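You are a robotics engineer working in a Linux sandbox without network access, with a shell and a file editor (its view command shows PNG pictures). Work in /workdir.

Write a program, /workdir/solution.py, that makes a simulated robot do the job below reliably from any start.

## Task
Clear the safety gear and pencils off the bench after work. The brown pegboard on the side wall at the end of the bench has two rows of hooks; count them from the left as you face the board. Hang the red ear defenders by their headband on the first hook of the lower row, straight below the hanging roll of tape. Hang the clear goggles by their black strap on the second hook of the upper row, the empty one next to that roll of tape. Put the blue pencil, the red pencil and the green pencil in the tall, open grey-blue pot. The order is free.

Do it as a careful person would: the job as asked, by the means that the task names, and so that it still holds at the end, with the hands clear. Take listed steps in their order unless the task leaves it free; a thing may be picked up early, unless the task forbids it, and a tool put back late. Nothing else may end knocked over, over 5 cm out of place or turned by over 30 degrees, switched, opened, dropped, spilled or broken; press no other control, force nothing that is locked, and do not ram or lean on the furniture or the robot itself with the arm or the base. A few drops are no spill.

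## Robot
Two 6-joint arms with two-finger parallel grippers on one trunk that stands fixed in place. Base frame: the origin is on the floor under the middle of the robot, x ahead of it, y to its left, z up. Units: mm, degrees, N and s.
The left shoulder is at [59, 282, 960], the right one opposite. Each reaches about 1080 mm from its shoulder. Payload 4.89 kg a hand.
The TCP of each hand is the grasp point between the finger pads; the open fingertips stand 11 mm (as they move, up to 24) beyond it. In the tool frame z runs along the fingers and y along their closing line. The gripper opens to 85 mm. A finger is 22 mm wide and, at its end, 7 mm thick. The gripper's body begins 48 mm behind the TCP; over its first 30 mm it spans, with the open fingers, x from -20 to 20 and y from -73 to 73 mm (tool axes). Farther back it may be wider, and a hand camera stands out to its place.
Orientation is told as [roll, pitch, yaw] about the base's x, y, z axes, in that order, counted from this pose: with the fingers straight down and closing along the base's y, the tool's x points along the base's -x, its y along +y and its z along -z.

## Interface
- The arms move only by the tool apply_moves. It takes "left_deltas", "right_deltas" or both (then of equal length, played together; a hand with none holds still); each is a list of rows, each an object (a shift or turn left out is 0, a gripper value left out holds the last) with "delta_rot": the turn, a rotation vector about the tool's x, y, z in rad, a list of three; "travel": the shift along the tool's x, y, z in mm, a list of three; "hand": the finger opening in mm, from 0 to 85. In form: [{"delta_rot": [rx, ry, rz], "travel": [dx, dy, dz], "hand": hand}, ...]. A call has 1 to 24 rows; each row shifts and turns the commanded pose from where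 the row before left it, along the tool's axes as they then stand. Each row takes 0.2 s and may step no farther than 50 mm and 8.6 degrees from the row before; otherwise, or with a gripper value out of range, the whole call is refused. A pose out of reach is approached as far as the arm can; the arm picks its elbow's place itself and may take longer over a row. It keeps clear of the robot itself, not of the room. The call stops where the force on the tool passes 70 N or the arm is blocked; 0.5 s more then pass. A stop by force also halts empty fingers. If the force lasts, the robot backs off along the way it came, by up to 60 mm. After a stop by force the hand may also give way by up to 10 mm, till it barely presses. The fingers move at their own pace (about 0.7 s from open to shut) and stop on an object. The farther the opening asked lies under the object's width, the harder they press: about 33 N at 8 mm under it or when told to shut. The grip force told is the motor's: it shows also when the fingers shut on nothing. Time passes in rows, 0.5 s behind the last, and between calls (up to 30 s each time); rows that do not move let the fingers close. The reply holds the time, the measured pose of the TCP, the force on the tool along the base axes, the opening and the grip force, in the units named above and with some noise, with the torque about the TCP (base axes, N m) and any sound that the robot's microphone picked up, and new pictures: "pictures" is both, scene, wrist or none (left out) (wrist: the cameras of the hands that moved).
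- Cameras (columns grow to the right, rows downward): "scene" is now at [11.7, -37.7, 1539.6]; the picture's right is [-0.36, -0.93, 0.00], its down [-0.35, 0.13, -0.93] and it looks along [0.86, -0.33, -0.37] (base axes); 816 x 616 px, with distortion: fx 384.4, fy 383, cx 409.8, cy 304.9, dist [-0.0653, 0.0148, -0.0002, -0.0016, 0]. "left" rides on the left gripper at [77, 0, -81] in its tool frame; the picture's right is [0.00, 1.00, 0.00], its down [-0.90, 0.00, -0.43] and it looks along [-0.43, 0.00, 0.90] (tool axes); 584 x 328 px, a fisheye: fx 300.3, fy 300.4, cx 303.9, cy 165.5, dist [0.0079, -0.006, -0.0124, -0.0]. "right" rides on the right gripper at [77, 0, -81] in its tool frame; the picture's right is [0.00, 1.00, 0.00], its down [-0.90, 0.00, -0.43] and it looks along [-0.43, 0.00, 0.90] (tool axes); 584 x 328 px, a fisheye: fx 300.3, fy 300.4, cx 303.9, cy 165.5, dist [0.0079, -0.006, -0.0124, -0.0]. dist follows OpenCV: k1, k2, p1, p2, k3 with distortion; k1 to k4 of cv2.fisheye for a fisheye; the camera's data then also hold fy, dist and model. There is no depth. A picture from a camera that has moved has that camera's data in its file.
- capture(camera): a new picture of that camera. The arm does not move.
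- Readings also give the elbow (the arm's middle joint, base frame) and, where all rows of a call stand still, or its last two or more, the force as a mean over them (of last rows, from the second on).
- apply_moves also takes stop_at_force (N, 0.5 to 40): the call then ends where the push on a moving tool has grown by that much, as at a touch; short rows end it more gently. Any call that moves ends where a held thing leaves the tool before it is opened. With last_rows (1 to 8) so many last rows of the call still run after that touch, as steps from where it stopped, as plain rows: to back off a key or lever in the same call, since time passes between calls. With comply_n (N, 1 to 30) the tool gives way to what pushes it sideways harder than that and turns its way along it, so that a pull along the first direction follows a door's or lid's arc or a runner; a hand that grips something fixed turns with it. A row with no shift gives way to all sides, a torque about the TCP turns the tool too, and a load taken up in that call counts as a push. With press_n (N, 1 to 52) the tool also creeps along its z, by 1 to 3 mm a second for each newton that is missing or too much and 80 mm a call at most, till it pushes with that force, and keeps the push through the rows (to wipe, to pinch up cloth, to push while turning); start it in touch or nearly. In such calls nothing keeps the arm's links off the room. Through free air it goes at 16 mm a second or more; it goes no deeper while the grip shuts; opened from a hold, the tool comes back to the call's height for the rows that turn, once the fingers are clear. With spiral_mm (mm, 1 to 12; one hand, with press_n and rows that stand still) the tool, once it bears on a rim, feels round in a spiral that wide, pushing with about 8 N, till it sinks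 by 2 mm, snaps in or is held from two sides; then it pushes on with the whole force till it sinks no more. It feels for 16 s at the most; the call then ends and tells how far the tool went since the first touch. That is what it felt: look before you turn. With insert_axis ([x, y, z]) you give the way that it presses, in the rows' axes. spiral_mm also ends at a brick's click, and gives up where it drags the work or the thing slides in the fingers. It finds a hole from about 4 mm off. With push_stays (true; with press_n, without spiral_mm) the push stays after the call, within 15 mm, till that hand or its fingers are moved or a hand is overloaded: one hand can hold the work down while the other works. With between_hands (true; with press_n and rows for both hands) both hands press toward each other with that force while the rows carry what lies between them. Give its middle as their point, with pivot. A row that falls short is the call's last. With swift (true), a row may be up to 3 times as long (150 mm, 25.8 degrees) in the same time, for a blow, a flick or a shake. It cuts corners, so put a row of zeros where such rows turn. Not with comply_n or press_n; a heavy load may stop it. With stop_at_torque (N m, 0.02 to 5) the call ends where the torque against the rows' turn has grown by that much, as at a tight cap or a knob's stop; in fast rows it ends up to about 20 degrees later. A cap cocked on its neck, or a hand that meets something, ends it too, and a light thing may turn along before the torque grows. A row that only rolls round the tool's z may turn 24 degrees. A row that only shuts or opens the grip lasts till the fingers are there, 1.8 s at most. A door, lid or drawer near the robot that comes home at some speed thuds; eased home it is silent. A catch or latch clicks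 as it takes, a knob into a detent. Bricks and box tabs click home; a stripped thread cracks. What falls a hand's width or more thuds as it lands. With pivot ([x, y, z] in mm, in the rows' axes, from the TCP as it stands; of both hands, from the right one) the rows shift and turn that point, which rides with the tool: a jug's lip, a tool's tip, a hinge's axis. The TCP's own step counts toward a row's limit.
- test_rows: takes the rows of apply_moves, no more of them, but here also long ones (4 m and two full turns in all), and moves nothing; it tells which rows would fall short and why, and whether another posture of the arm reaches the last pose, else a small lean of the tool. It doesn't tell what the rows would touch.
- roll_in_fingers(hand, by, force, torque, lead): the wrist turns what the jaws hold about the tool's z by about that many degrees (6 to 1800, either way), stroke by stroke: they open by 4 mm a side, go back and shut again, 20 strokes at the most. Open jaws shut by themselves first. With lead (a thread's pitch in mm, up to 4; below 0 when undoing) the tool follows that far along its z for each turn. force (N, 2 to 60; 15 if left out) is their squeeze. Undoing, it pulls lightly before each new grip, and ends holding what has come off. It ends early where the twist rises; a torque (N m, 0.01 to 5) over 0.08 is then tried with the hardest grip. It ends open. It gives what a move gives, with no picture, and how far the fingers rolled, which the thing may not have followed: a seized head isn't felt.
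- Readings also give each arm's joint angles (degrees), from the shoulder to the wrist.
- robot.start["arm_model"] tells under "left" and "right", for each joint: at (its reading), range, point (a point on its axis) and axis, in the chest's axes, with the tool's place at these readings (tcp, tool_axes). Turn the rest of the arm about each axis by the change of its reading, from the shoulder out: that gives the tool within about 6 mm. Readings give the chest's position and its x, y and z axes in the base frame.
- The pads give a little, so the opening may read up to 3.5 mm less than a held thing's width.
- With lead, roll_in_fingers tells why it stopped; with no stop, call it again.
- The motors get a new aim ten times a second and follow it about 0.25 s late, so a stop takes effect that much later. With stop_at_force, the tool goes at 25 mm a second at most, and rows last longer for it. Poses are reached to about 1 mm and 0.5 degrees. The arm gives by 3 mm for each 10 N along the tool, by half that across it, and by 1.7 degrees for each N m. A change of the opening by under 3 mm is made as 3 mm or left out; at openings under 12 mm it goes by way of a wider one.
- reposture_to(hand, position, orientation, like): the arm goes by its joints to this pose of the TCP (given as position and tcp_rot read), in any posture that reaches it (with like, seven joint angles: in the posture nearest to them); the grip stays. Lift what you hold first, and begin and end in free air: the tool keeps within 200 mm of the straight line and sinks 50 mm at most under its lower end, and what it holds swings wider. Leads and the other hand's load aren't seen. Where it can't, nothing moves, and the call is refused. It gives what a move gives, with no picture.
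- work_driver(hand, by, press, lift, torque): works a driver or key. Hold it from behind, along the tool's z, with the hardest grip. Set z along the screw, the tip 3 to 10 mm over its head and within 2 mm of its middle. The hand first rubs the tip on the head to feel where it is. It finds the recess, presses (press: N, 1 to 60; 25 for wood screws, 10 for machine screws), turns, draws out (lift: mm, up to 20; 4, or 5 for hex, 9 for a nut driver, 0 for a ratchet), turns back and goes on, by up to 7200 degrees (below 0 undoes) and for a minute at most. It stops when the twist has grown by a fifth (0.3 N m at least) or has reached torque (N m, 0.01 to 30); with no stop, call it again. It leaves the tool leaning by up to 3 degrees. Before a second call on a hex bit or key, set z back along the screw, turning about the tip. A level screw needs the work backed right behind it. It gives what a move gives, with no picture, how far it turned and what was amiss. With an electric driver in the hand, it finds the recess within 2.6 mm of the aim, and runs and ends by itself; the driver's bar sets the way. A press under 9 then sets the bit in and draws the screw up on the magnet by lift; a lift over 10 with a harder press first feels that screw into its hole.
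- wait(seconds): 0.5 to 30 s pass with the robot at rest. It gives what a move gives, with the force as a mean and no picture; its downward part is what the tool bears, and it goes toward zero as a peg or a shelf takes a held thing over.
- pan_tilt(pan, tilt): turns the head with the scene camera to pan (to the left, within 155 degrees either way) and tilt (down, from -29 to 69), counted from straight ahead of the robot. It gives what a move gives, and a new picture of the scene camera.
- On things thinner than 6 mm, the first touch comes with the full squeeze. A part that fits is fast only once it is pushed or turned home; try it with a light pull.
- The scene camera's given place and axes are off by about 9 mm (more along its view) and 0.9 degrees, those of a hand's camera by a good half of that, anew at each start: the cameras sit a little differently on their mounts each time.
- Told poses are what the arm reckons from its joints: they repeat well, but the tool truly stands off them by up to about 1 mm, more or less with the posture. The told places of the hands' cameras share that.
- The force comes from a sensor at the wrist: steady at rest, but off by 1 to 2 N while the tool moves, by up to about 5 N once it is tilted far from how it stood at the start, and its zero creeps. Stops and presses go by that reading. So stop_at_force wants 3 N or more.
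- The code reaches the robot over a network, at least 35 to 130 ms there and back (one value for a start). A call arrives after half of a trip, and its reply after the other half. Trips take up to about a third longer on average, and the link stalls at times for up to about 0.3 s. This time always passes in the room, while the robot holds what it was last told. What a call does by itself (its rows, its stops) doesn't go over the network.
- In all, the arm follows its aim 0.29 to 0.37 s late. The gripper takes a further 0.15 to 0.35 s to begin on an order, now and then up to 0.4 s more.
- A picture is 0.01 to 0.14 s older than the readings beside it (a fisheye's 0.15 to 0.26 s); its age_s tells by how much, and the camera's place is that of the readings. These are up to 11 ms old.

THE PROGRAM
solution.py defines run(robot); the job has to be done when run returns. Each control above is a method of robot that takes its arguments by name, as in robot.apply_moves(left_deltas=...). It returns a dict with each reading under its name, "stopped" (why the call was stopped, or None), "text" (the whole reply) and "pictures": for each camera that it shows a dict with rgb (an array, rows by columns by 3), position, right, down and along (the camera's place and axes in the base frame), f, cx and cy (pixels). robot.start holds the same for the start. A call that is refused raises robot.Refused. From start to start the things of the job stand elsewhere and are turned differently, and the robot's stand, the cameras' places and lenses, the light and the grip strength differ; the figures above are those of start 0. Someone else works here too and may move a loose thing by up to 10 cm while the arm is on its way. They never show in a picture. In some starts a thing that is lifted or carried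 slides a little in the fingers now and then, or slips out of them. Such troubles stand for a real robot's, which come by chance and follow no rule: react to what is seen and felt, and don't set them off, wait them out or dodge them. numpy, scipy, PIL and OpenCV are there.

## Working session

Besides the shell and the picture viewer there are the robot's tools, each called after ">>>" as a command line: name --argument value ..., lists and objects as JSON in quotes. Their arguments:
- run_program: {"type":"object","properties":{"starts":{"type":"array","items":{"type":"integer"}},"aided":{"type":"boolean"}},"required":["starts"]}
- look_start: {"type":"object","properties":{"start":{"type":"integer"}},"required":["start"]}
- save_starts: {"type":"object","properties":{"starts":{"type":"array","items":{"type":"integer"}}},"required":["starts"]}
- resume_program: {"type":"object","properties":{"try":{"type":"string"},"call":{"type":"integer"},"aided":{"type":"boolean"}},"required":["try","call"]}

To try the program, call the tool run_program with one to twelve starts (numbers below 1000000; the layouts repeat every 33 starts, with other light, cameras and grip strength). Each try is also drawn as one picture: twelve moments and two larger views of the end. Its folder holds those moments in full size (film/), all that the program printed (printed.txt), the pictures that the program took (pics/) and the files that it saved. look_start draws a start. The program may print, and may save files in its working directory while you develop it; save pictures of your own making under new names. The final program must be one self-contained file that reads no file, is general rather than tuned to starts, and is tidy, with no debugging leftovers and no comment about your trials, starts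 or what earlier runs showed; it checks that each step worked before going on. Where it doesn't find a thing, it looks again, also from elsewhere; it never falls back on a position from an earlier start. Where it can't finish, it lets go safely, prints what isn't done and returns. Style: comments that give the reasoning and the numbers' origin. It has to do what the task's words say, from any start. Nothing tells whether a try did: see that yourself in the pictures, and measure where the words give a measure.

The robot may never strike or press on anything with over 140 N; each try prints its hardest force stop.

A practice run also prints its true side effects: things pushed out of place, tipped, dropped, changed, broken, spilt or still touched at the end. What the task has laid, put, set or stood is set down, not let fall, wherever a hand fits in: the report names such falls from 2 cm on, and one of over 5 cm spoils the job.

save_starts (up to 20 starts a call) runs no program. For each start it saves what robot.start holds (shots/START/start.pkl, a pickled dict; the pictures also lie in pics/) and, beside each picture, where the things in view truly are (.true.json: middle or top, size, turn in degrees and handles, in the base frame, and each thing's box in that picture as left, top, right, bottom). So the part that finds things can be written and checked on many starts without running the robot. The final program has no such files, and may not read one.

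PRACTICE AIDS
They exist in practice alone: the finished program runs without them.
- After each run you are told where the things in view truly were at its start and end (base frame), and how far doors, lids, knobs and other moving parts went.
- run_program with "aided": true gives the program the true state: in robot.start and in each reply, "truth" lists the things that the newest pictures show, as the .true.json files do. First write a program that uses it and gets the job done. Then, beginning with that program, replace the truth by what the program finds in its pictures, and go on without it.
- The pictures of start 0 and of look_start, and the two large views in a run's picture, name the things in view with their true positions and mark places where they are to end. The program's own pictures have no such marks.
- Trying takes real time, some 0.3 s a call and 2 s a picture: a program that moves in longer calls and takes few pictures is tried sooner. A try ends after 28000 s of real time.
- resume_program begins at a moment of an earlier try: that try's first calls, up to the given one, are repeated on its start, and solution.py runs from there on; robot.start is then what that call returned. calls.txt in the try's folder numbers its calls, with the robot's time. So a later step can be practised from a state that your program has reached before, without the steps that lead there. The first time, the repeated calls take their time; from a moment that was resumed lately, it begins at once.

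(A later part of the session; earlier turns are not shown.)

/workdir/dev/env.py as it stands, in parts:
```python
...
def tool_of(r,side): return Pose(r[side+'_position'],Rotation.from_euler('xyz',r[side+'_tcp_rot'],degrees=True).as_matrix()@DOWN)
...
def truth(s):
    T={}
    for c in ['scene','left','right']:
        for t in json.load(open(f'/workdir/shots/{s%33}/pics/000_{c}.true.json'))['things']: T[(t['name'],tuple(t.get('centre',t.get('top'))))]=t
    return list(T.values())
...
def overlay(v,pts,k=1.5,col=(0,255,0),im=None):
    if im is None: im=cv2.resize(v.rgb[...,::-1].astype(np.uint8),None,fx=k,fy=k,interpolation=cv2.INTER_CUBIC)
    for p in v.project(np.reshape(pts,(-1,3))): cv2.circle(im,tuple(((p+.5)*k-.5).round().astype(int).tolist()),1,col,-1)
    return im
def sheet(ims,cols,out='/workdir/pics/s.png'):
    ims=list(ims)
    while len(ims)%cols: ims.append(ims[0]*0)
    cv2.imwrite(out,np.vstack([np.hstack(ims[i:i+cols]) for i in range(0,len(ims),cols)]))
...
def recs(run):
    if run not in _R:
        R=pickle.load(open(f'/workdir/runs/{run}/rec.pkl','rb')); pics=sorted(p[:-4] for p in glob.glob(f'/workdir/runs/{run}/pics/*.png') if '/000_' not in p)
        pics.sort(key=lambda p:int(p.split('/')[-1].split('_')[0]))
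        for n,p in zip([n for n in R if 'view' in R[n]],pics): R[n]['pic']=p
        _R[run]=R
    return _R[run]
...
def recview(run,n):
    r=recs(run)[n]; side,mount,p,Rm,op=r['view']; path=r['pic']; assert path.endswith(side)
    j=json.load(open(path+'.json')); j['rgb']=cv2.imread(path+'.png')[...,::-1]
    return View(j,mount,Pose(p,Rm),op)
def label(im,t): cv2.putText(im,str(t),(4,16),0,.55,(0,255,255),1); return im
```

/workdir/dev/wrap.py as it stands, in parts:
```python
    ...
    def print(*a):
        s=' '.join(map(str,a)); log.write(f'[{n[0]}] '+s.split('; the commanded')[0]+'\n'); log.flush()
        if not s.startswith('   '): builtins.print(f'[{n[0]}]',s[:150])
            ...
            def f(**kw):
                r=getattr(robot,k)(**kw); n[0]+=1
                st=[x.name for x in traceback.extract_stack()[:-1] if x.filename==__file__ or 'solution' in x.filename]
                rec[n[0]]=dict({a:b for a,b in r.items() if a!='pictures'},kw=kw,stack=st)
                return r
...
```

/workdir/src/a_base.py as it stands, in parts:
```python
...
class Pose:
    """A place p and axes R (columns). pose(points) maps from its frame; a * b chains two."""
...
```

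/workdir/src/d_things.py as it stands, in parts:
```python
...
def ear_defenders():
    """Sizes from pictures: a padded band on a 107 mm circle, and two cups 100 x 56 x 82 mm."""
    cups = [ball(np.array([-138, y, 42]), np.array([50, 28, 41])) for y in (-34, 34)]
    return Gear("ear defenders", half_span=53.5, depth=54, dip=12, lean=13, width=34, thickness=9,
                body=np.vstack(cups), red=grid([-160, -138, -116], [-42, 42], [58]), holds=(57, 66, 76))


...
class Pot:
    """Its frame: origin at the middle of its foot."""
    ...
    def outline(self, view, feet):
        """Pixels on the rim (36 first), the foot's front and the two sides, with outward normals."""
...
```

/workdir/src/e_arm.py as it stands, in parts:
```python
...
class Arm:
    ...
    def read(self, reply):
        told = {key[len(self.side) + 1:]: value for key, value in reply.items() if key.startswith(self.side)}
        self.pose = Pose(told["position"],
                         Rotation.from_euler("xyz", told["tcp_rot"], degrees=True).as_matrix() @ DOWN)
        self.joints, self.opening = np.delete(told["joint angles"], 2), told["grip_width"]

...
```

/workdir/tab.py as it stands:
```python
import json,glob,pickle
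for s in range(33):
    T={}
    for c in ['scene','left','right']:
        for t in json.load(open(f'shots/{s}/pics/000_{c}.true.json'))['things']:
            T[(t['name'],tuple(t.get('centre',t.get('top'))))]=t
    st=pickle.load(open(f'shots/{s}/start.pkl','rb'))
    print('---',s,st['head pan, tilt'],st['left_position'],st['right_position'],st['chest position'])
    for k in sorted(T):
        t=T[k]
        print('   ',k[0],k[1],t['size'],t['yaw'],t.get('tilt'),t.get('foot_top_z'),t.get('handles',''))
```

```bash
cd /workdir && for r in 014_start30 014_start2; do echo "=== $r"; cat runs/$r/log.txt; done; ls runs/014_start2; python tab.py | sed -n 1,28p
```

```text
=== 014_start30
[38]    bench 848.5 576
[38]    find ear defenders 0.97 0.48 True
[38]    find goggles 0.46 0.72 True
[38]    find pot 0.62 0.57 [ 776.9 -103.4]
[38]    find blue pencil 0.29 728.0 149.0 75
[38]    aligned blue pencil 0.57 1.0 1
[38]    find red pencil 0.3 618.0 31.0 99
[38]    aligned red pencil 0.86 1.0 1
[38]    find green pencil 0.28 804.0 233.0 102
[38]    aligned green pencil 0.49 1.0 -2
[55]    hook ear defenders 0.37 [ 680.7 -927.4 1446.2] 5 [ 669.3 -909.2 1448.5]
[64]    hook goggles 0.5 [ 502.5 -928.2 1649.5] 4 [ 502.6 -928.1 1649.2]
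[68]    refit ear defenders 0.43 [1.6 2.4]
[70]    refit ear defenders 0.39 [0.7 1. ]
[72]    reach ear defenders right [-0.8 -0.3  0. ] [-24. -46.  29.] 30
[73]    width 10.5
[75]    held ear defenders 0.56 [5.5 4.6]
[79]    held ear defenders 0.61 [2.  0.8]
[81]    held ear defenders 0.63 [2.  1.6]
[83]    held ear defenders 0.57 [0.7 0.7]
[85]    stopped: stopped in row 9 (right hand): the force on the tool changed by as much as was asked
[85]    borne True 2.1 8 [0.1 0.1 0. ]
[92]    hangs ear defenders 0.68
[96]    refit goggles 0.73 [1.6 0. ]
[98]    refit goggles 0.7 [1.  0.8]
[100]    reach goggles right [0.4 0.1 0. ] [-23. -64.  29.] 30
[101]    width 5.7
[103]    held goggles 0.7 [0.9 1. ]
[107]    held goggles 0.68 [1.8 1.3]
[109]    held goggles 0.63 [0.5 0.7]
[111]    held goggles 0.64 [0.4 0.2]
[113]    stopped: stopped in row 9 (right hand): the force on the tool changed by as much as was asked
[113]    borne True 1.8 0 [-0.5 -0.2  0. ]
[120]    hangs goggles 0.77
[127]    aligned red pencil 1.1 1.0 7
[129]    aligned red pencil 1.15 1.0 -3
[131]    stopped: stopped in row 7 (left hand): the force on the tool changed by as much as was asked
[132]    reach red pencil left [-0.3  0.1  1.8] [13.  0. 21.] 22
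[133]    width 8.4
[136]    find pot 0.84 0.8 [ 778.5 -109.4]
[140]    find pot 0.91 0.85 [ 778.5 -109.4]
[140]    held red pencil 0.4 [2. 0.]
[143]    stopped: stopped in row 13 (left hand): the force on the tool changed by as much as was asked
[143]    felt True [-4.  22.1  9.6] -50.0
[150] red pencil: the left arm finds too few places to look from
[161]    find red pencil 0.15 901.711986281661 -192.5576789565548 141
[175]    find red pencil 0.05 966.0 -109.0 15
[190]    find red pencil 0.04 902.0 -177.0 126
[201]    find red pencil 0.03 872.0 -427.0 84
[212]    find red pencil 0.08 880.0 -303.0 114
[212] red pencil: the red pencil cannot be found on the bench
[228]    find red pencil 0.05 1068.0 -1.0 12
[243]    find red pencil 0.04 850.0 485.0 90
[254]    find red pencil 0.03 870.0 -423.0 81
[265]    find red pencil 0.08 886.0 -311.0 117
[265] red pencil: the red pencil cannot be found on the bench
[281]    find red pencil 0.05 1068.0 -1.0 12
[296]    find red pencil 0.05 904.0 -179.0 126
[307]    find red pencil 0.03 870.0 -423.0 81
[318]    find red pencil 0.08 702.0 535.0 78
[318] red pencil: the red pencil cannot be found on the bench
[334]    find red pencil 0.04 978.0 -17.0 9
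[349]    find red pencil 0.03 850.0 475.0 90
[360]    find red pencil 0.02 870.0 -423.0 81
[371]    find red pencil 0.1 876.0 -295.0 114
[371] red pencil: the red pencil cannot be found on the bench
[377]    aligned blue pencil 0.71 1.0 1
[379]    aligned blue pencil 0.72 1.0 2
[381]    stopped: stopped in row 7 (left hand): the force on the tool changed by as much as was asked
[382]    reach blue pencil left [ 0.6 -0.3  1.9] [148.  -0.  21.] 22
[383]    width 8.4
[387]    find pot 0.9 0.83 [ 778.6 -110.1]
[390]    find pot 0.91 0.84 [ 778.6 -109.9]
[390]    held blue pencil 0.4 [ 0. -2.]
[393]    stopped: stopped in row 14 (left hand): the force on the tool changed by as much as was asked
[393]    felt True [-3.4 22.5  8.9] -50.0
[400] blue pencil: the left arm finds too few places to look from
[411]    find blue pencil 0.06 543.6863152404952 343.23965749457443 90
[425]    find blue pencil 0.08 544.0 -85.0 93
[440]    find blue pencil 0.06 544.0 361.0 90
[451]    find blue pencil 0.04 1022.0 -359.0 96
[462]    find blue pencil 0.1 702.0 537.0 78
[462] blue pencil: the blue pencil cannot be found on the bench
[478]    find blue pencil 0.09 546.0 -119.0 90
[493]    find blue pencil 0.06 544.0 359.0 90
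[504]    find blue pencil 0.03 890.0 -107.0 90
[515]    find blue pencil 0.1 706.0 555.0 78
[515] blue pencil: the blue pencil cannot be found on the bench
[531]    find blue pencil 0.09 544.0 -85.0 93
[546]    find blue pencil 0.05 544.0 359.0 90
[557]    find blue pencil 0.04 1026.0 -379.0 93
[568]    find blue pencil 0.11 704.0 545.0 78
[568] blue pencil: the blue pencil cannot be found on the bench
[584]    find blue pencil 0.09 544.0 -83.0 93
[599]    find blue pencil 0.05 544.0 359.0 90
[610]    find blue pencil 0.03 1024.0 -367.0 96
[621]    find blue pencil 0.1 704.0 545.0 78
[621] blue pencil: the blue pencil cannot be found on the bench
[623] green pencil: no clear way to the green pencil
[633]    find green pencil 0.29 804.6541510254506 232.31807782245224 102
[633]    aligned green pencil 0.52 1.0 -1
[633] green pencil: no clear way to the green pencil
[643]    find green pencil 0.29 804.7667883135955 230.54220333346015 102
[643]    aligned green pencil 0.52 1.0 0
[643] green pencil: no clear way to the green pencil
[653]    find green pencil 0.29 805.0397242059094 229.82320809276231 102
[653]    aligned green pencil 0.53 1.0 1
[653] green pencil: no clear way to the green pencil
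[663]    find green pencil 0.29 804.8110064768842 232.01954478442929 102
[663]    aligned green pencil 0.52 1.0 -1
[663] green pencil: no clear way to the green pencil
[666] Not done: blue pencil, red pencil, green pencil
=== 014_start2
[38]    bench 850.4 585
[38]    find ear defenders 0.94 0.46 True
[38]    find goggles 0.49 0.79 True
[38]    find pot 0.66 0.64 [800.5  17.6]
[38]    find blue pencil 0.29 746.0 177.0 0
[38]    aligned blue pencil 0.59 1.0 0
[38]    find red pencil 0.29 698.0 43.0 84
[38]    aligned red pencil 0.8 1.0 3
[38]    find green pencil 0.29 680.0 233.0 165
[38]    aligned green pencil 0.51 1.0 1
[55]    hook ear defenders 0.35 [ 678.2 -827.  1447.8] 5 [ 679.6 -832.5 1448.9]
[65]    hook goggles 0.5 [ 499.7 -828.7 1651.6] 4 [ 499.1 -828.6 1652.8]
[69]    refit ear defenders 0.38 [2.1 0.1]
[71]    refit ear defenders 0.27 [2.1 3. ]
[73]    reach ear defenders right [ 0.5 -0.2 -0.1] [-38.  52.  31.] 30
[74]    width 11.6
[76]    held ear defenders 0.42 [28.  27.1]
[76] ear defenders: no clear way to the hook
[80]    stopped: stopped in row 21 (right hand): the force on the tool changed by as much as was asked
[91]    find ear defenders 0.92 0.47 True
[94]    refit ear defenders 0.38 [2.2 1. ]
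[96]    refit ear defenders 0.06 [8.4 1.2]
[96] ear defenders: the ear defenders is not where it was
[108]    find ear defenders 0.9 0.45 True
[111]    refit ear defenders 0.43 [2.3 1.1]
[113]    refit ear defenders 0.32 [0.9 0.4]
[115]    reach ear defenders right [ 0.5 -0.2 -0.1] [-24. -46.  29.] 30
[116]    width 10.4
[118]    held ear defenders 0.6 [6.2 4.7]
[122]    held ear defenders 0.65 [4.6 4.8]
[124]    held ear defenders 0.63 [0.5 0.1]
[126]    held ear defenders 0.59 [0.4 0.4]
[128]    stopped: stopped in row 8 (right hand): the force on the tool changed by as much as was asked
[128]    borne True 1.8 12 [0.2 0.3 0. ]
[136]    hangs ear defenders 0.75
[140]    refit goggles 0.64 [3.4 1.7]
[142]    refit goggles 0.64 [1.6 0.9]
[144]    reach goggles right [-0.4  0.4  0.2] [-23. -64.  29.] 30
[145]    width 6.0
[147]    held goggles 0.57 [2.7 0.7]
[151]    held goggles 0.69 [2.1 1.4]
[153]    held goggles 0.65 [0.7 0.5]
[155]    held goggles 0.6 [1.  1.4]
[157]    stopped: stopped in row 9 (right hand): the force on the tool changed by as much as was asked
[157]    borne True 0.9 0 [1.2 0.5 0. ]
[164]    hangs goggles 0.79
[168]    aligned green pencil 0.73 1.0 5
[170]    aligned green pencil 0.78 1.0 0
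[172]    stopped: stopped in row 8 (left hand): the force on the tool changed by as much as was asked
[173]    reach green pencil left [-0.1 -0.8 -0.6] [13.  0. 21.] 22
[174]    width 8.3
[177]    find pot 0.85 0.82 [801.6  19.3]
[180]    find pot 0.91 0.87 [802.1  19.8]
[180]    held green pencil 0.4 [-10.   3.]
[183]    stopped: stopped in row 15 (left hand): the force on the tool changed by as much as was asked
[183]    felt True [-3.6 22.8  6.5] -50.0
[190] green pencil: the left arm finds too few places to look from
[201]    find green pencil 0.12 910.8921291200701 492.1538860112382 0
[215]    find green pencil 0.04 548.0 61.0 90
[230]    find green pencil 0.12 986.0 491.0 0
[241]    find green pencil 0.05 880.0 -109.0 96
[252]    find green pencil 0.21 910.0 -133.0 123
[252]    aligned green pencil 0.4 0.88 -21
[252] green pencil: no clear way to the green pencil
[264]    find green pencil 0.05 1020.0161369832568 91.62932789251892 15
[276]    find green pencil 0.04 546.0 61.0 90
[291]    find green pencil 0.12 980.0 491.0 0
[302]    find green pencil 0.05 880.0 -109.0 96
[313]    find green pencil 0.2 920.0 -149.0 123
[313]    aligned green pencil 0.42 0.91 -2
[313] green pencil: no clear way to the green pencil
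[325]    find green pencil 0.05 1021.6018511549236 91.51482719171264 15
[337]    find green pencil 0.05 546.0 -9.0 90
[352]    find green pencil 0.12 972.0 491.0 0
[363]    find green pencil 0.05 880.0 -109.0 96
[374]    find green pencil 0.2 912.0 -137.0 123
[374]    aligned green pencil 0.41 0.91 -14
[374] green pencil: no clear way to the green pencil
[386]    find green pencil 0.05 1016.3485468784224 89.59035290405689 15
[398]    find green pencil 0.04 546.0 61.0 90
[413]    find green pencil 0.12 990.0 491.0 0
[424]    find green pencil 0.05 880.0 -111.0 96
[435]    find green pencil 0.22 908.0 -131.0 123
[435]    aligned green pencil 0.42 0.86 -23
[435] green pencil: no clear way to the green pencil
[441]    aligned red pencil 1.08 1.0 -4
[443]    aligned red pencil 1.1 1.0 0
[445]    stopped: stopped in row 9 (left hand): the force on the tool changed by as much as was asked
[446]    reach red pencil left [-0.3  0.6 -0.7] [13.  0. 21.] 22
[447]    width 8.0
[448]    stopped: stopped in row 10 (left hand): the held thing left the tool
[448] red pencil: the left arm was stopped: stopped in row 10 (left hand): the held thing left the tool
[459]    find red pencil 0.3 687.1965226652998 50.82410163278138 81
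[459]    aligned red pencil 0.84 1.0 1
[463]    aligned red pencil 1.08 1.0 -2
[465]    aligned red pencil 1.1 1.0 0
[467]    stopped: stopped in row 9 (left hand): the force on the tool changed by as much as was asked
[468]    reach red pencil left [ 0.3  0.1 -0.9] [13.  0. 21.] 22
[469]    width 7.7
[473]    find pot 0.91 0.87 [802.3  19.7]
[476]    find pot 0.89 0.86 [801.8  19.6]
[476]    held red pencil 0.4 [-2.  0.]
[479]    stopped: stopped in row 16 (left hand): the force on the tool changed by as much as was asked
[479]    felt True [-4.  24.6  4.3] -50.0
[489]    find pot 0.55 0.42 [801.9  21. ]
[489] red pencil: the pot is not seen
[500]    find red pencil 0.07 944.08562771378 -31.08172758467191 156
[514]    find red pencil 0.06 1034.0 123.0 15
[529]    find red pencil 0.07 740.0 669.0 66
[540]    find red pencil 0.07 850.0 -757.0 102
[551]    find red pencil 0.23 924.0 -133.0 126
[551]    aligned red pencil 0.66 0.85 -5
[551] red pencil: no clear way to the red pencil
[563]    find red pencil 0.09 1073.2388356642682 106.95272540211249 3
[575]    find red pencil 0.06 1036.0 125.0 15
[590]    find red pencil 0.07 942.0 593.0 0
[601]    find red pencil 0.06 852.0 -765.0 102
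[612]    find red pencil 0.23 928.0 -139.0 126
[612]    aligned red pencil 0.67 0.85 15
[612] red pencil: no clear way to the red pencil
[624]    find red pencil 0.11 1097.5691521627957 101.19523298831143 0
[636]    find red pencil 0.06 1034.0 123.0 15
[651]    find red pencil 0.07 946.0 593.0 177
[662]    find red pencil 0.06 850.0 -757.0 102
[673]    find red pencil 0.23 926.0 -137.0 126
[673]    aligned red pencil 0.64 0.84 -5
[673] red pencil: no clear way to the red pencil
[681]    aligned blue pencil 0.7 1.0 1
[683]    aligned blue pencil 0.71 1.0 1
[685]    stopped: stopped in row 8 (right hand): the force on the tool changed by as much as was asked
[686]    reach blue pencil right [ 0.4 -0.1  0.4] [148.  -0.  21.] 22
[687]    width 8.3
[691]    find pot 0.39 0.33 [906.7  80.6]
[693]    find pot 0.53 0.46 [816.7  45. ]
[695]    find pot 0.41 0.35 [900.3  84.3]
[697]    find pot 0.55 0.41 [824.5  51.4]
[697] blue pencil: the pot is not seen
[703]    stopped: stopped in row 3 (right hand): the force on the tool changed by as much as was asked
[716]    find blue pencil 0.29 747.1029683283185 176.216372057005 0
[716]    aligned blue pencil 0.62 1.0 0
[721]    aligned blue pencil 0.7 1.0 2
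[723]    aligned blue pencil 0.71 1.0 0
[725]    stopped: stopped in row 9 (right hand): the force on the tool changed by as much as was asked
[726]    reach blue pencil right [-0.4 -0.2 -0.3] [148.  -0.  21.] 22
[727]    width 8.3
[731]    find pot 0.38 0.41 [892.6  91.2]
[733]    find pot 0.53 0.46 [816.6  45.9]
[735]    find pot 0.39 0.33 [901.9  85.1]
[737]    find pot 0.52 0.45 [816.7  44.4]
[737] blue pencil: the pot is not seen
[743]    stopped: stopped in row 4 (right hand): the force on the tool changed by as much as was asked
[756]    find blue pencil 0.29 746.2049260960454 175.71340078134756 0
[756]    aligned blue pencil 0.62 1.0 1
[761]    aligned blue pencil 0.7 1.0 2
[763]    aligned blue pencil 0.71 1.0 0
[765]    stopped: stopped in row 9 (right hand): the force on the tool changed by as much as was asked
[766]    reach blue pencil right [ 0.5  0.1 -0.7] [148.  -0.  21.] 22
[767]    width 8.3
[771]    find pot 0.4 0.33 [904.7  81.1]
[773]    find pot 0.49 0.38 [827.3  48.2]
[775]    find pot 0.38 0.43 [893.1  91.1]
[777]    find pot 0.52 0.37 [826.9  48.4]
[777] blue pencil: the pot is not seen
[783]    stopped: stopped in row 3 (right hand): the force on the tool changed by as much as was asked
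[796]    find blue pencil 0.29 746.3094906926572 175.15649933415943 177
[796]    aligned blue pencil 0.62 1.0 1
[801]    aligned blue pencil 0.7 1.0 0
[803]    aligned blue pencil 0.71 1.0 1
[805]    stopped: stopped in row 8 (right hand): the force on the tool changed by as much as was asked
[806]    reach blue pencil right [ 0.7 -0.5 -0.6] [148.  -0.  21.] 22
[807]    width 8.3
[811]    find pot 0.39 0.44 [891.7  90.2]
[813]    find pot 0.53 0.39 [825.4  48.7]
[815]    find pot 0.39 0.44 [891.7  88.8]
[817]    find pot 0.54 0.42 [819.5  39.4]
[817] blue pencil: the pot is not seen
[823]    stopped: stopped in row 4 (right hand): the force on the tool changed by as much as was asked
[836]    find blue pencil 0.29 745.5097525161837 174.88323483704448 177
[836]    aligned blue pencil 0.62 1.0 0
[841]    aligned blue pencil 0.7 1.0 1
[843]    aligned blue pencil 0.7 1.0 0
[845]    stopped: stopped in row 9 (right hand): the force on the tool changed by as much as was asked
[846]    reach blue pencil right [-0.1  0.3 -0.3] [148.  -0.  21.] 22
[847]    width 8.3
[851]    find pot 0.35 0.42 [892.4  83.9]
[853]    find pot 0.53 0.41 [819.   39.6]
[855]    find pot 0.35 0.44 [891.7  84.2]
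[857]    find pot 0.55 0.38 [827.   45.7]
[857] blue pencil: the pot is not seen
[863]    stopped: stopped in row 3 (right hand): the force on the tool changed by as much as was asked
[867] Not done: blue pencil, red pencil, green pencil
calls.txt
film
film.png
fixed.npy
log.txt
pics
printed.txt
rec.pkl
solution.py
--- 0 [-21.1, 22.0] [512.9, 282.0, 1229.7] [513.1, -282.8, 1229.4] [0.0, -0.1, 959.9]
    blue brush pot (846.0, 50.0, 920.0) [100.0, 100.0, 140.0] 164.0 0 [850.0, 990.0] 
    ear defenders (750.0, -370.0, 891.0) [126.0, 191.0, 82.0] 90.0 0 [850.0, 932.0] [[660.0, -370.0, 867.0]]
    porcelain mill jar (750.0, 404.0, 895.0) [128.0, 90.0, 90.0] 90.0 0 [850.0, 940.0] 
    safety goggles (809.0, -153.0, 887.0) [164.0, 159.0, 76.0] 88.0 1 [849.0, 926.0] 
    top second tool board hook (551.0, -778.0, 1656.0) [6.0, 38.0] -180.0 None None 
    worn pencil (699.0, 232.0, 854.0) [175.0, 8.0, 7.0] 151.0 0 [850.0, 857.0] 
    worn pencil (702.0, 79.0, 854.0) [175.0, 8.0, 7.0] -70.0 0 [850.0, 857.0] 
    worn pencil (817.0, 230.0, 854.0) [175.0, 8.0, 7.0] 100.0 0 [850.0, 857.0] 
--- 1 [-22.6, 26.3] [512.5, 281.8, 1230.0] [512.6, -282.7, 1230.0] [0.1, -0.0, 960.0]
    blue brush pot (777.0, 17.0, 920.0) [100.0, 100.0, 140.0] -107.0 0 [850.0, 990.0] 
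    ear defenders (685.0, -391.0, 891.0) [126.0, 191.0, 82.0] 14.0 0 [850.0, 932.0] [[663.0, -304.0, 867.0]]
    porcelain mill jar (700.0, 404.0, 895.0) [128.0, 90.0, 90.0] 90.0 0 [850.0, 940.0] 
    safety goggles (710.0, -180.0, 887.0) [164.0, 159.0, 76.0] 90.0 1 [849.0, 926.0] 
    top second tool board hook (501.0, -778.0, 1656.0) [6.0, 38.0] -180.0 None None 
    worn pencil (596.0, 34.0, 854.0) [175.0, 8.0, 7.0] 77.0 0 [850.0, 857.0] 
    worn pencil (630.0, 239.0, 854.0) [175.0, 8.0, 7.0] 174.0 0 [850.0, 857.0] 
    worn pencil (746.0, -69.0, 854.0) [175.0, 8.0, 7.0] 179.0 0 [850.0, 857.0] 
--- 2 [-22.9, 23.5] [512.8, 281.9, 1229.0] [513.0, -282.6, 1229.4] [0.2, -0.1, 960.0]
    blue brush pot (803.0, 22.0, 920.0) [100.0, 100.0, 140.0] 90.0 0 [850.0, 990.0] 
    ear defenders (700.0, -370.0, 891.0) [126.0, 191.0, 82.0] 90.0 0 [850.0, 932.0] [[610.0, -370.0, 867.0]]
    porcelain mill jar (700.0, 404.0, 895.0) [128.0, 90.0, 90.0] 90.0 0 [850.0, 940.0] 
    safety goggles (638.0, -187.0, 887.0) [164.0, 159.0, 76.0] 15.0 1 [849.0, 926.0] 
    top second tool board hook (501.0, -778.0, 1656.0) [6.0, 38.0] -180.0 None None 
    worn pencil (668.0, 242.0, 854.0) [175.0, 8.0, 7.0] 166.0 0 [850.0, 857.0] 
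    worn pencil (700.0, 41.0, 854.0) [175.0, 8.0, 7.0] -97.0 0 [850.0, 857.0] 
    worn pencil (734.0, 183.0, 854.0) [175.0, 8.0, 7.0] 179.0 0 [850.0, 857.0] 
--- 3 [-22.2, 24.6] [512.6, 282.1, 1229.8] [512.3, -281.8, 1229.1] [-0.1, 0.1, 959.9]
```

View /workdir/start0/pics/000_scene.png

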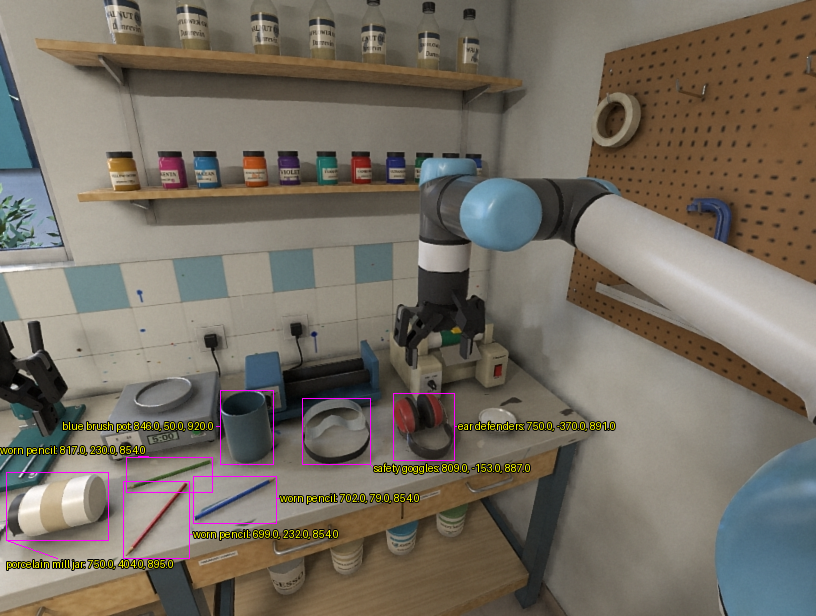

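```bash
cd /workdir && cat > dev/t21.py <<'EOF'
exec(open('/workdir/dev/env.py').read())
ims=[]
for run,n in (('014_start2',691),('014_start2',693),('014_start2',489),('014_start20',136),('014_start20',272),('014_start2',177)):
    v=recview(run,n); s=int(run.split('start')[1]); t=[t for t in truth(s) if 'pot' in t['name']][0]
    tt=[x for x in recs(run)[n]['truth'] if 'pot' in x['name']]
    print(run,n,t['centre'],[x['centre'] for x in tt],v.pose.p.round())
    P=Pot(); foot=np.array([*(tt[0] if tt else t)['centre'][:2],850.])
    at,out=P.outline(v,foot[None]); im=overlay(v,np.zeros((1,3)),1.5)
    for p in at[0][::2]: cv2.circle(im,tuple(((p+.5)*1.5-.5).round().astype(int).tolist()),1,(0,255,0),-1)
    ims.append(label(im,f'{run} {n}'))
sheet(ims,2)
EOF
python dev/t21.py
```

```text
014_start2 691 [803.0, 22.0, 920.0] [[803.0, 22.0, 920.0]] [ 552.  324. 1180.]
014_start2 693 [803.0, 22.0, 920.0] [[803.0, 22.0, 920.0]] [ 639.  378. 1180.]
014_start2 489 [803.0, 22.0, 920.0] [[803.0, 22.0, 920.0]] [ 655.   73. 1185.]
014_start20 136 [780.0, 0.0, 920.0] [[780.0, 0.0, 920.0]] [ 564.  264. 1178.]
014_start20 272 [780.0, 0.0, 920.0] [[780.0, 0.0, 920.0]] [ 632.   54. 1185.]
014_start2 177 [803.0, 22.0, 920.0] [[803.0, 22.0, 920.0]] [ 582. -244. 1179.]
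```

View /workdir/pics/s.png

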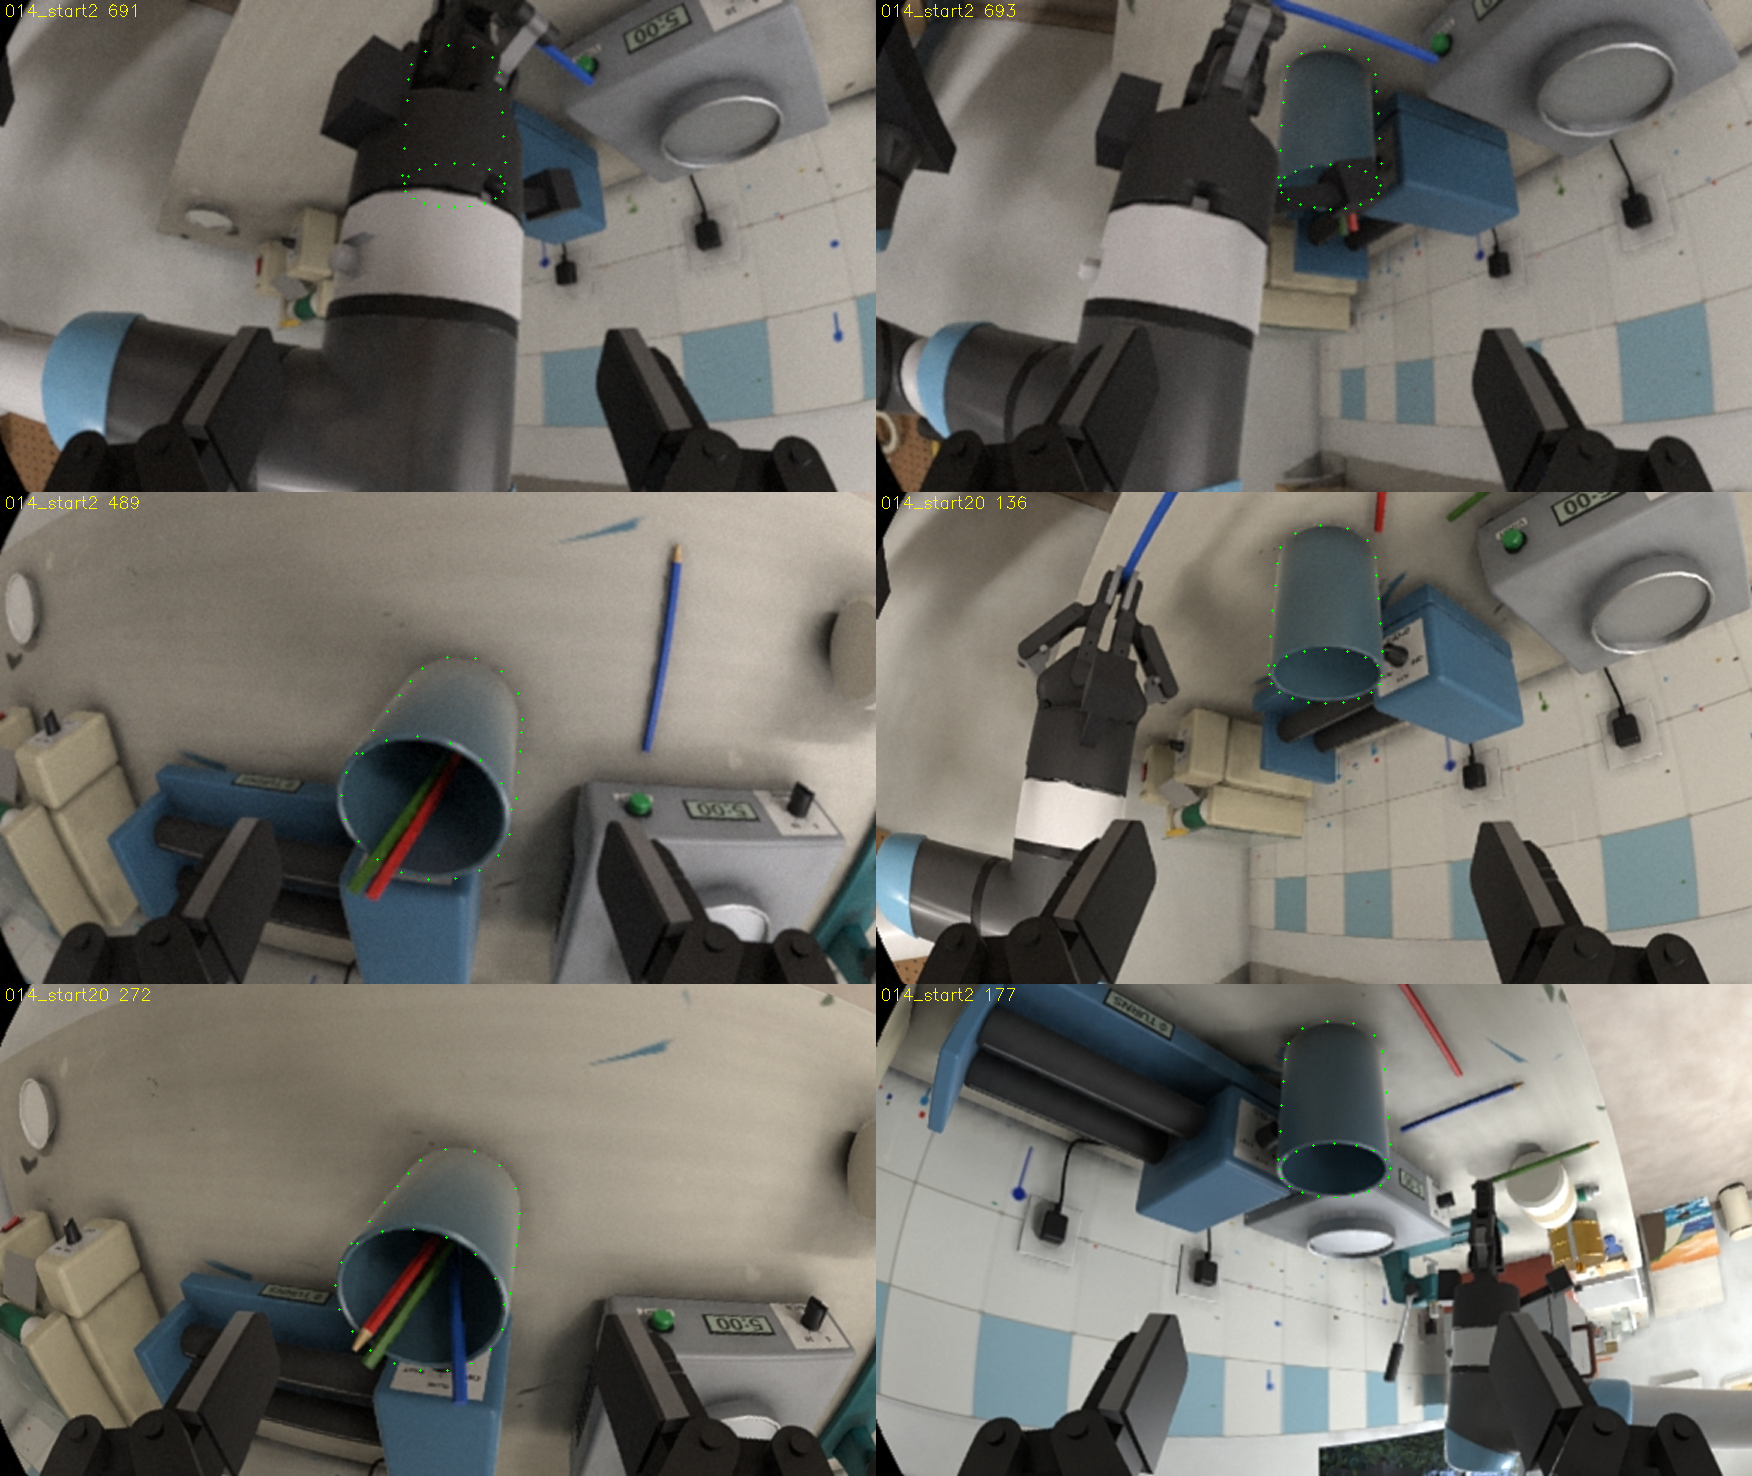

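```bash
cd /workdir && cat > dev/t21.py <<'EOF'
exec(open('/workdir/dev/env.py').read())
for run,rng in (('014_start20',list(range(188,197))+list(range(210,217))+list(range(230,237))),):
    R=recs(run)
    for n in rng:
        r=R[n]; T=tool_of(r,'left')
        print(n,r['stack'][-4:-2],T.p.round(1),T.R[:,2].round(2),r['left_wrist_force'],r['left_grip_width'],'STOP' if r['stopped'] else '',[(x['centre'],x['yaw']) for x in r.get('truth',[]) if 'pencil' in x['name'] and x['centre'][2]<860] if 'view' in r else '')
ims=[]
for run,n in (('014_start20',190),('014_start20',210),('014_start14',135),('014_start2',96),('014_start2',76),('014_start14',87)):
    v=recview(run,n); f=recs(run)[n]['fit']; pts=np.zeros((1,3))
    if 'ear' in f['name']:
        G=ear_defenders(); pose=Pose(*f['pose']) if f['fn']=='refit' else v.tool*Pose(*f['out']); pts=pose(G.sections[::2].reshape(-1,3))
    ims.append(label(overlay(v,pts,1.5),f'{run} {n}'))
sheet(ims,2)
EOF
python dev/t21.py
```

```text
188 ['reach', 'look2'] [ 802.9  203.2 1013.6] [ 0.64  0.06 -0.77] [0.3, -1.7, 0.6] 0.0  [([819.0, 208.0, 854.0], 96.0)]
189 ['draw_out', 'reach'] [808.6 204.7 928.8] [ 0.64  0.07 -0.76] [0.2, -1.5, 0.8] 0.0  
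190 ['reach', 'look2'] [808.6 204.7 928.9] [ 0.64  0.07 -0.76] [0.4, -1.7, 1.1] 0.0  [([819.0, 208.0, 854.0], 96.0)]
191 ['draw_out', 'reach'] [809.1 204.6 882.3] [ 0.64  0.06 -0.76] [0.3, -1.8, 0.7] 0.0  
192 ['draw_out', 'reach'] [808.8 203.7 877.3] [ 0.64  0.06 -0.76] [0.7, -1.4, 1.7] 0.0 STOP 
193 ['draw_out', 'reach'] [808.9 203.7 877.4] [ 0.64  0.06 -0.76] [0.4, -1.5, 1.1] 0.0  
194 ['stand', 'draw_out'] [748.7 197.7 877.9] [ 0.64  0.06 -0.76] [0.3, -1.4, 0.6] 0.0  
195 ['stand', 'draw_out'] [748.6 197.1 997.9] [ 0.64  0.06 -0.76] [0.3, -1.8, 0.3] 0.0  
196 ['views', 'looks'] [ 696.6  107.2 1164.2] [ 0.37  0.01 -0.93] [0.4, -0.8, 0.2] 0.0  
210 ['reach', 'look2'] [809.9 205.8 929.3] [ 0.64  0.07 -0.77] [0.2, -1.6, 1.2] 0.0  [([812.0, 208.0, 854.0], 96.0)]
211 ['draw_out', 'reach'] [809.8 206.  882.6] [ 0.64  0.07 -0.77] [0.2, -1.9, 1.0] 0.0  
212 ['draw_out', 'reach'] [810.1 205.7 876.7] [ 0.64  0.07 -0.77] [0.3, -1.7, 1.7] 0.0 STOP 
213 ['draw_out', 'reach'] [810.2 205.8 876.8] [ 0.64  0.07 -0.77] [0.2, -1.3, 1.1] 0.0  
214 ['stand', 'draw_out'] [750.4 199.8 876.9] [ 0.64  0.07 -0.77] [0.8, -1.3, 1.0] 0.0  
215 ['stand', 'draw_out'] [750.3 198.8 996.7] [ 0.64  0.07 -0.77] [0.2, -1.9, 0.5] 0.0  
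216 ['views', 'looks'] [ 695.6  109.  1164. ] [ 0.37  0.   -0.93] [0.3, -1.1, 0.8] 0.0  
230 ['reach', 'look2'] [804.9 204.1 929.4] [ 0.47  0.05 -0.88] [0.2, -1.5, 1.3] 0.0  [([802.0, 207.0, 854.0], 96.0)]
231 ['draw_out', 'reach'] [803.8 204.4 883.7] [ 0.47  0.05 -0.88] [0.2, -1.6, 1.3] 0.0  
232 ['draw_out', 'reach'] [804.  204.4 877.1] [ 0.47  0.05 -0.88] [0.0, -1.5, 1.6] 0.0 STOP 
233 ['draw_out', 'reach'] [804.  204.5 877.1] [ 0.47  0.05 -0.88] [0.3, -1.3, 1.1] 0.0  
234 ['stand', 'draw_out'] [744.5 197.9 877.9] [ 0.46  0.05 -0.88] [0.6, -1.4, 0.9] 0.0  
235 ['stand', 'draw_out'] [744.1 198.  998.3] [ 0.46  0.06 -0.88] [0.3, -1.2, 0.7] 0.0  
236 ['views', 'looks'] [ 681.6  112.1 1169.8] [ 0.3   0.01 -0.95] [0.1, -1.1, 0.5] 0.0  
```

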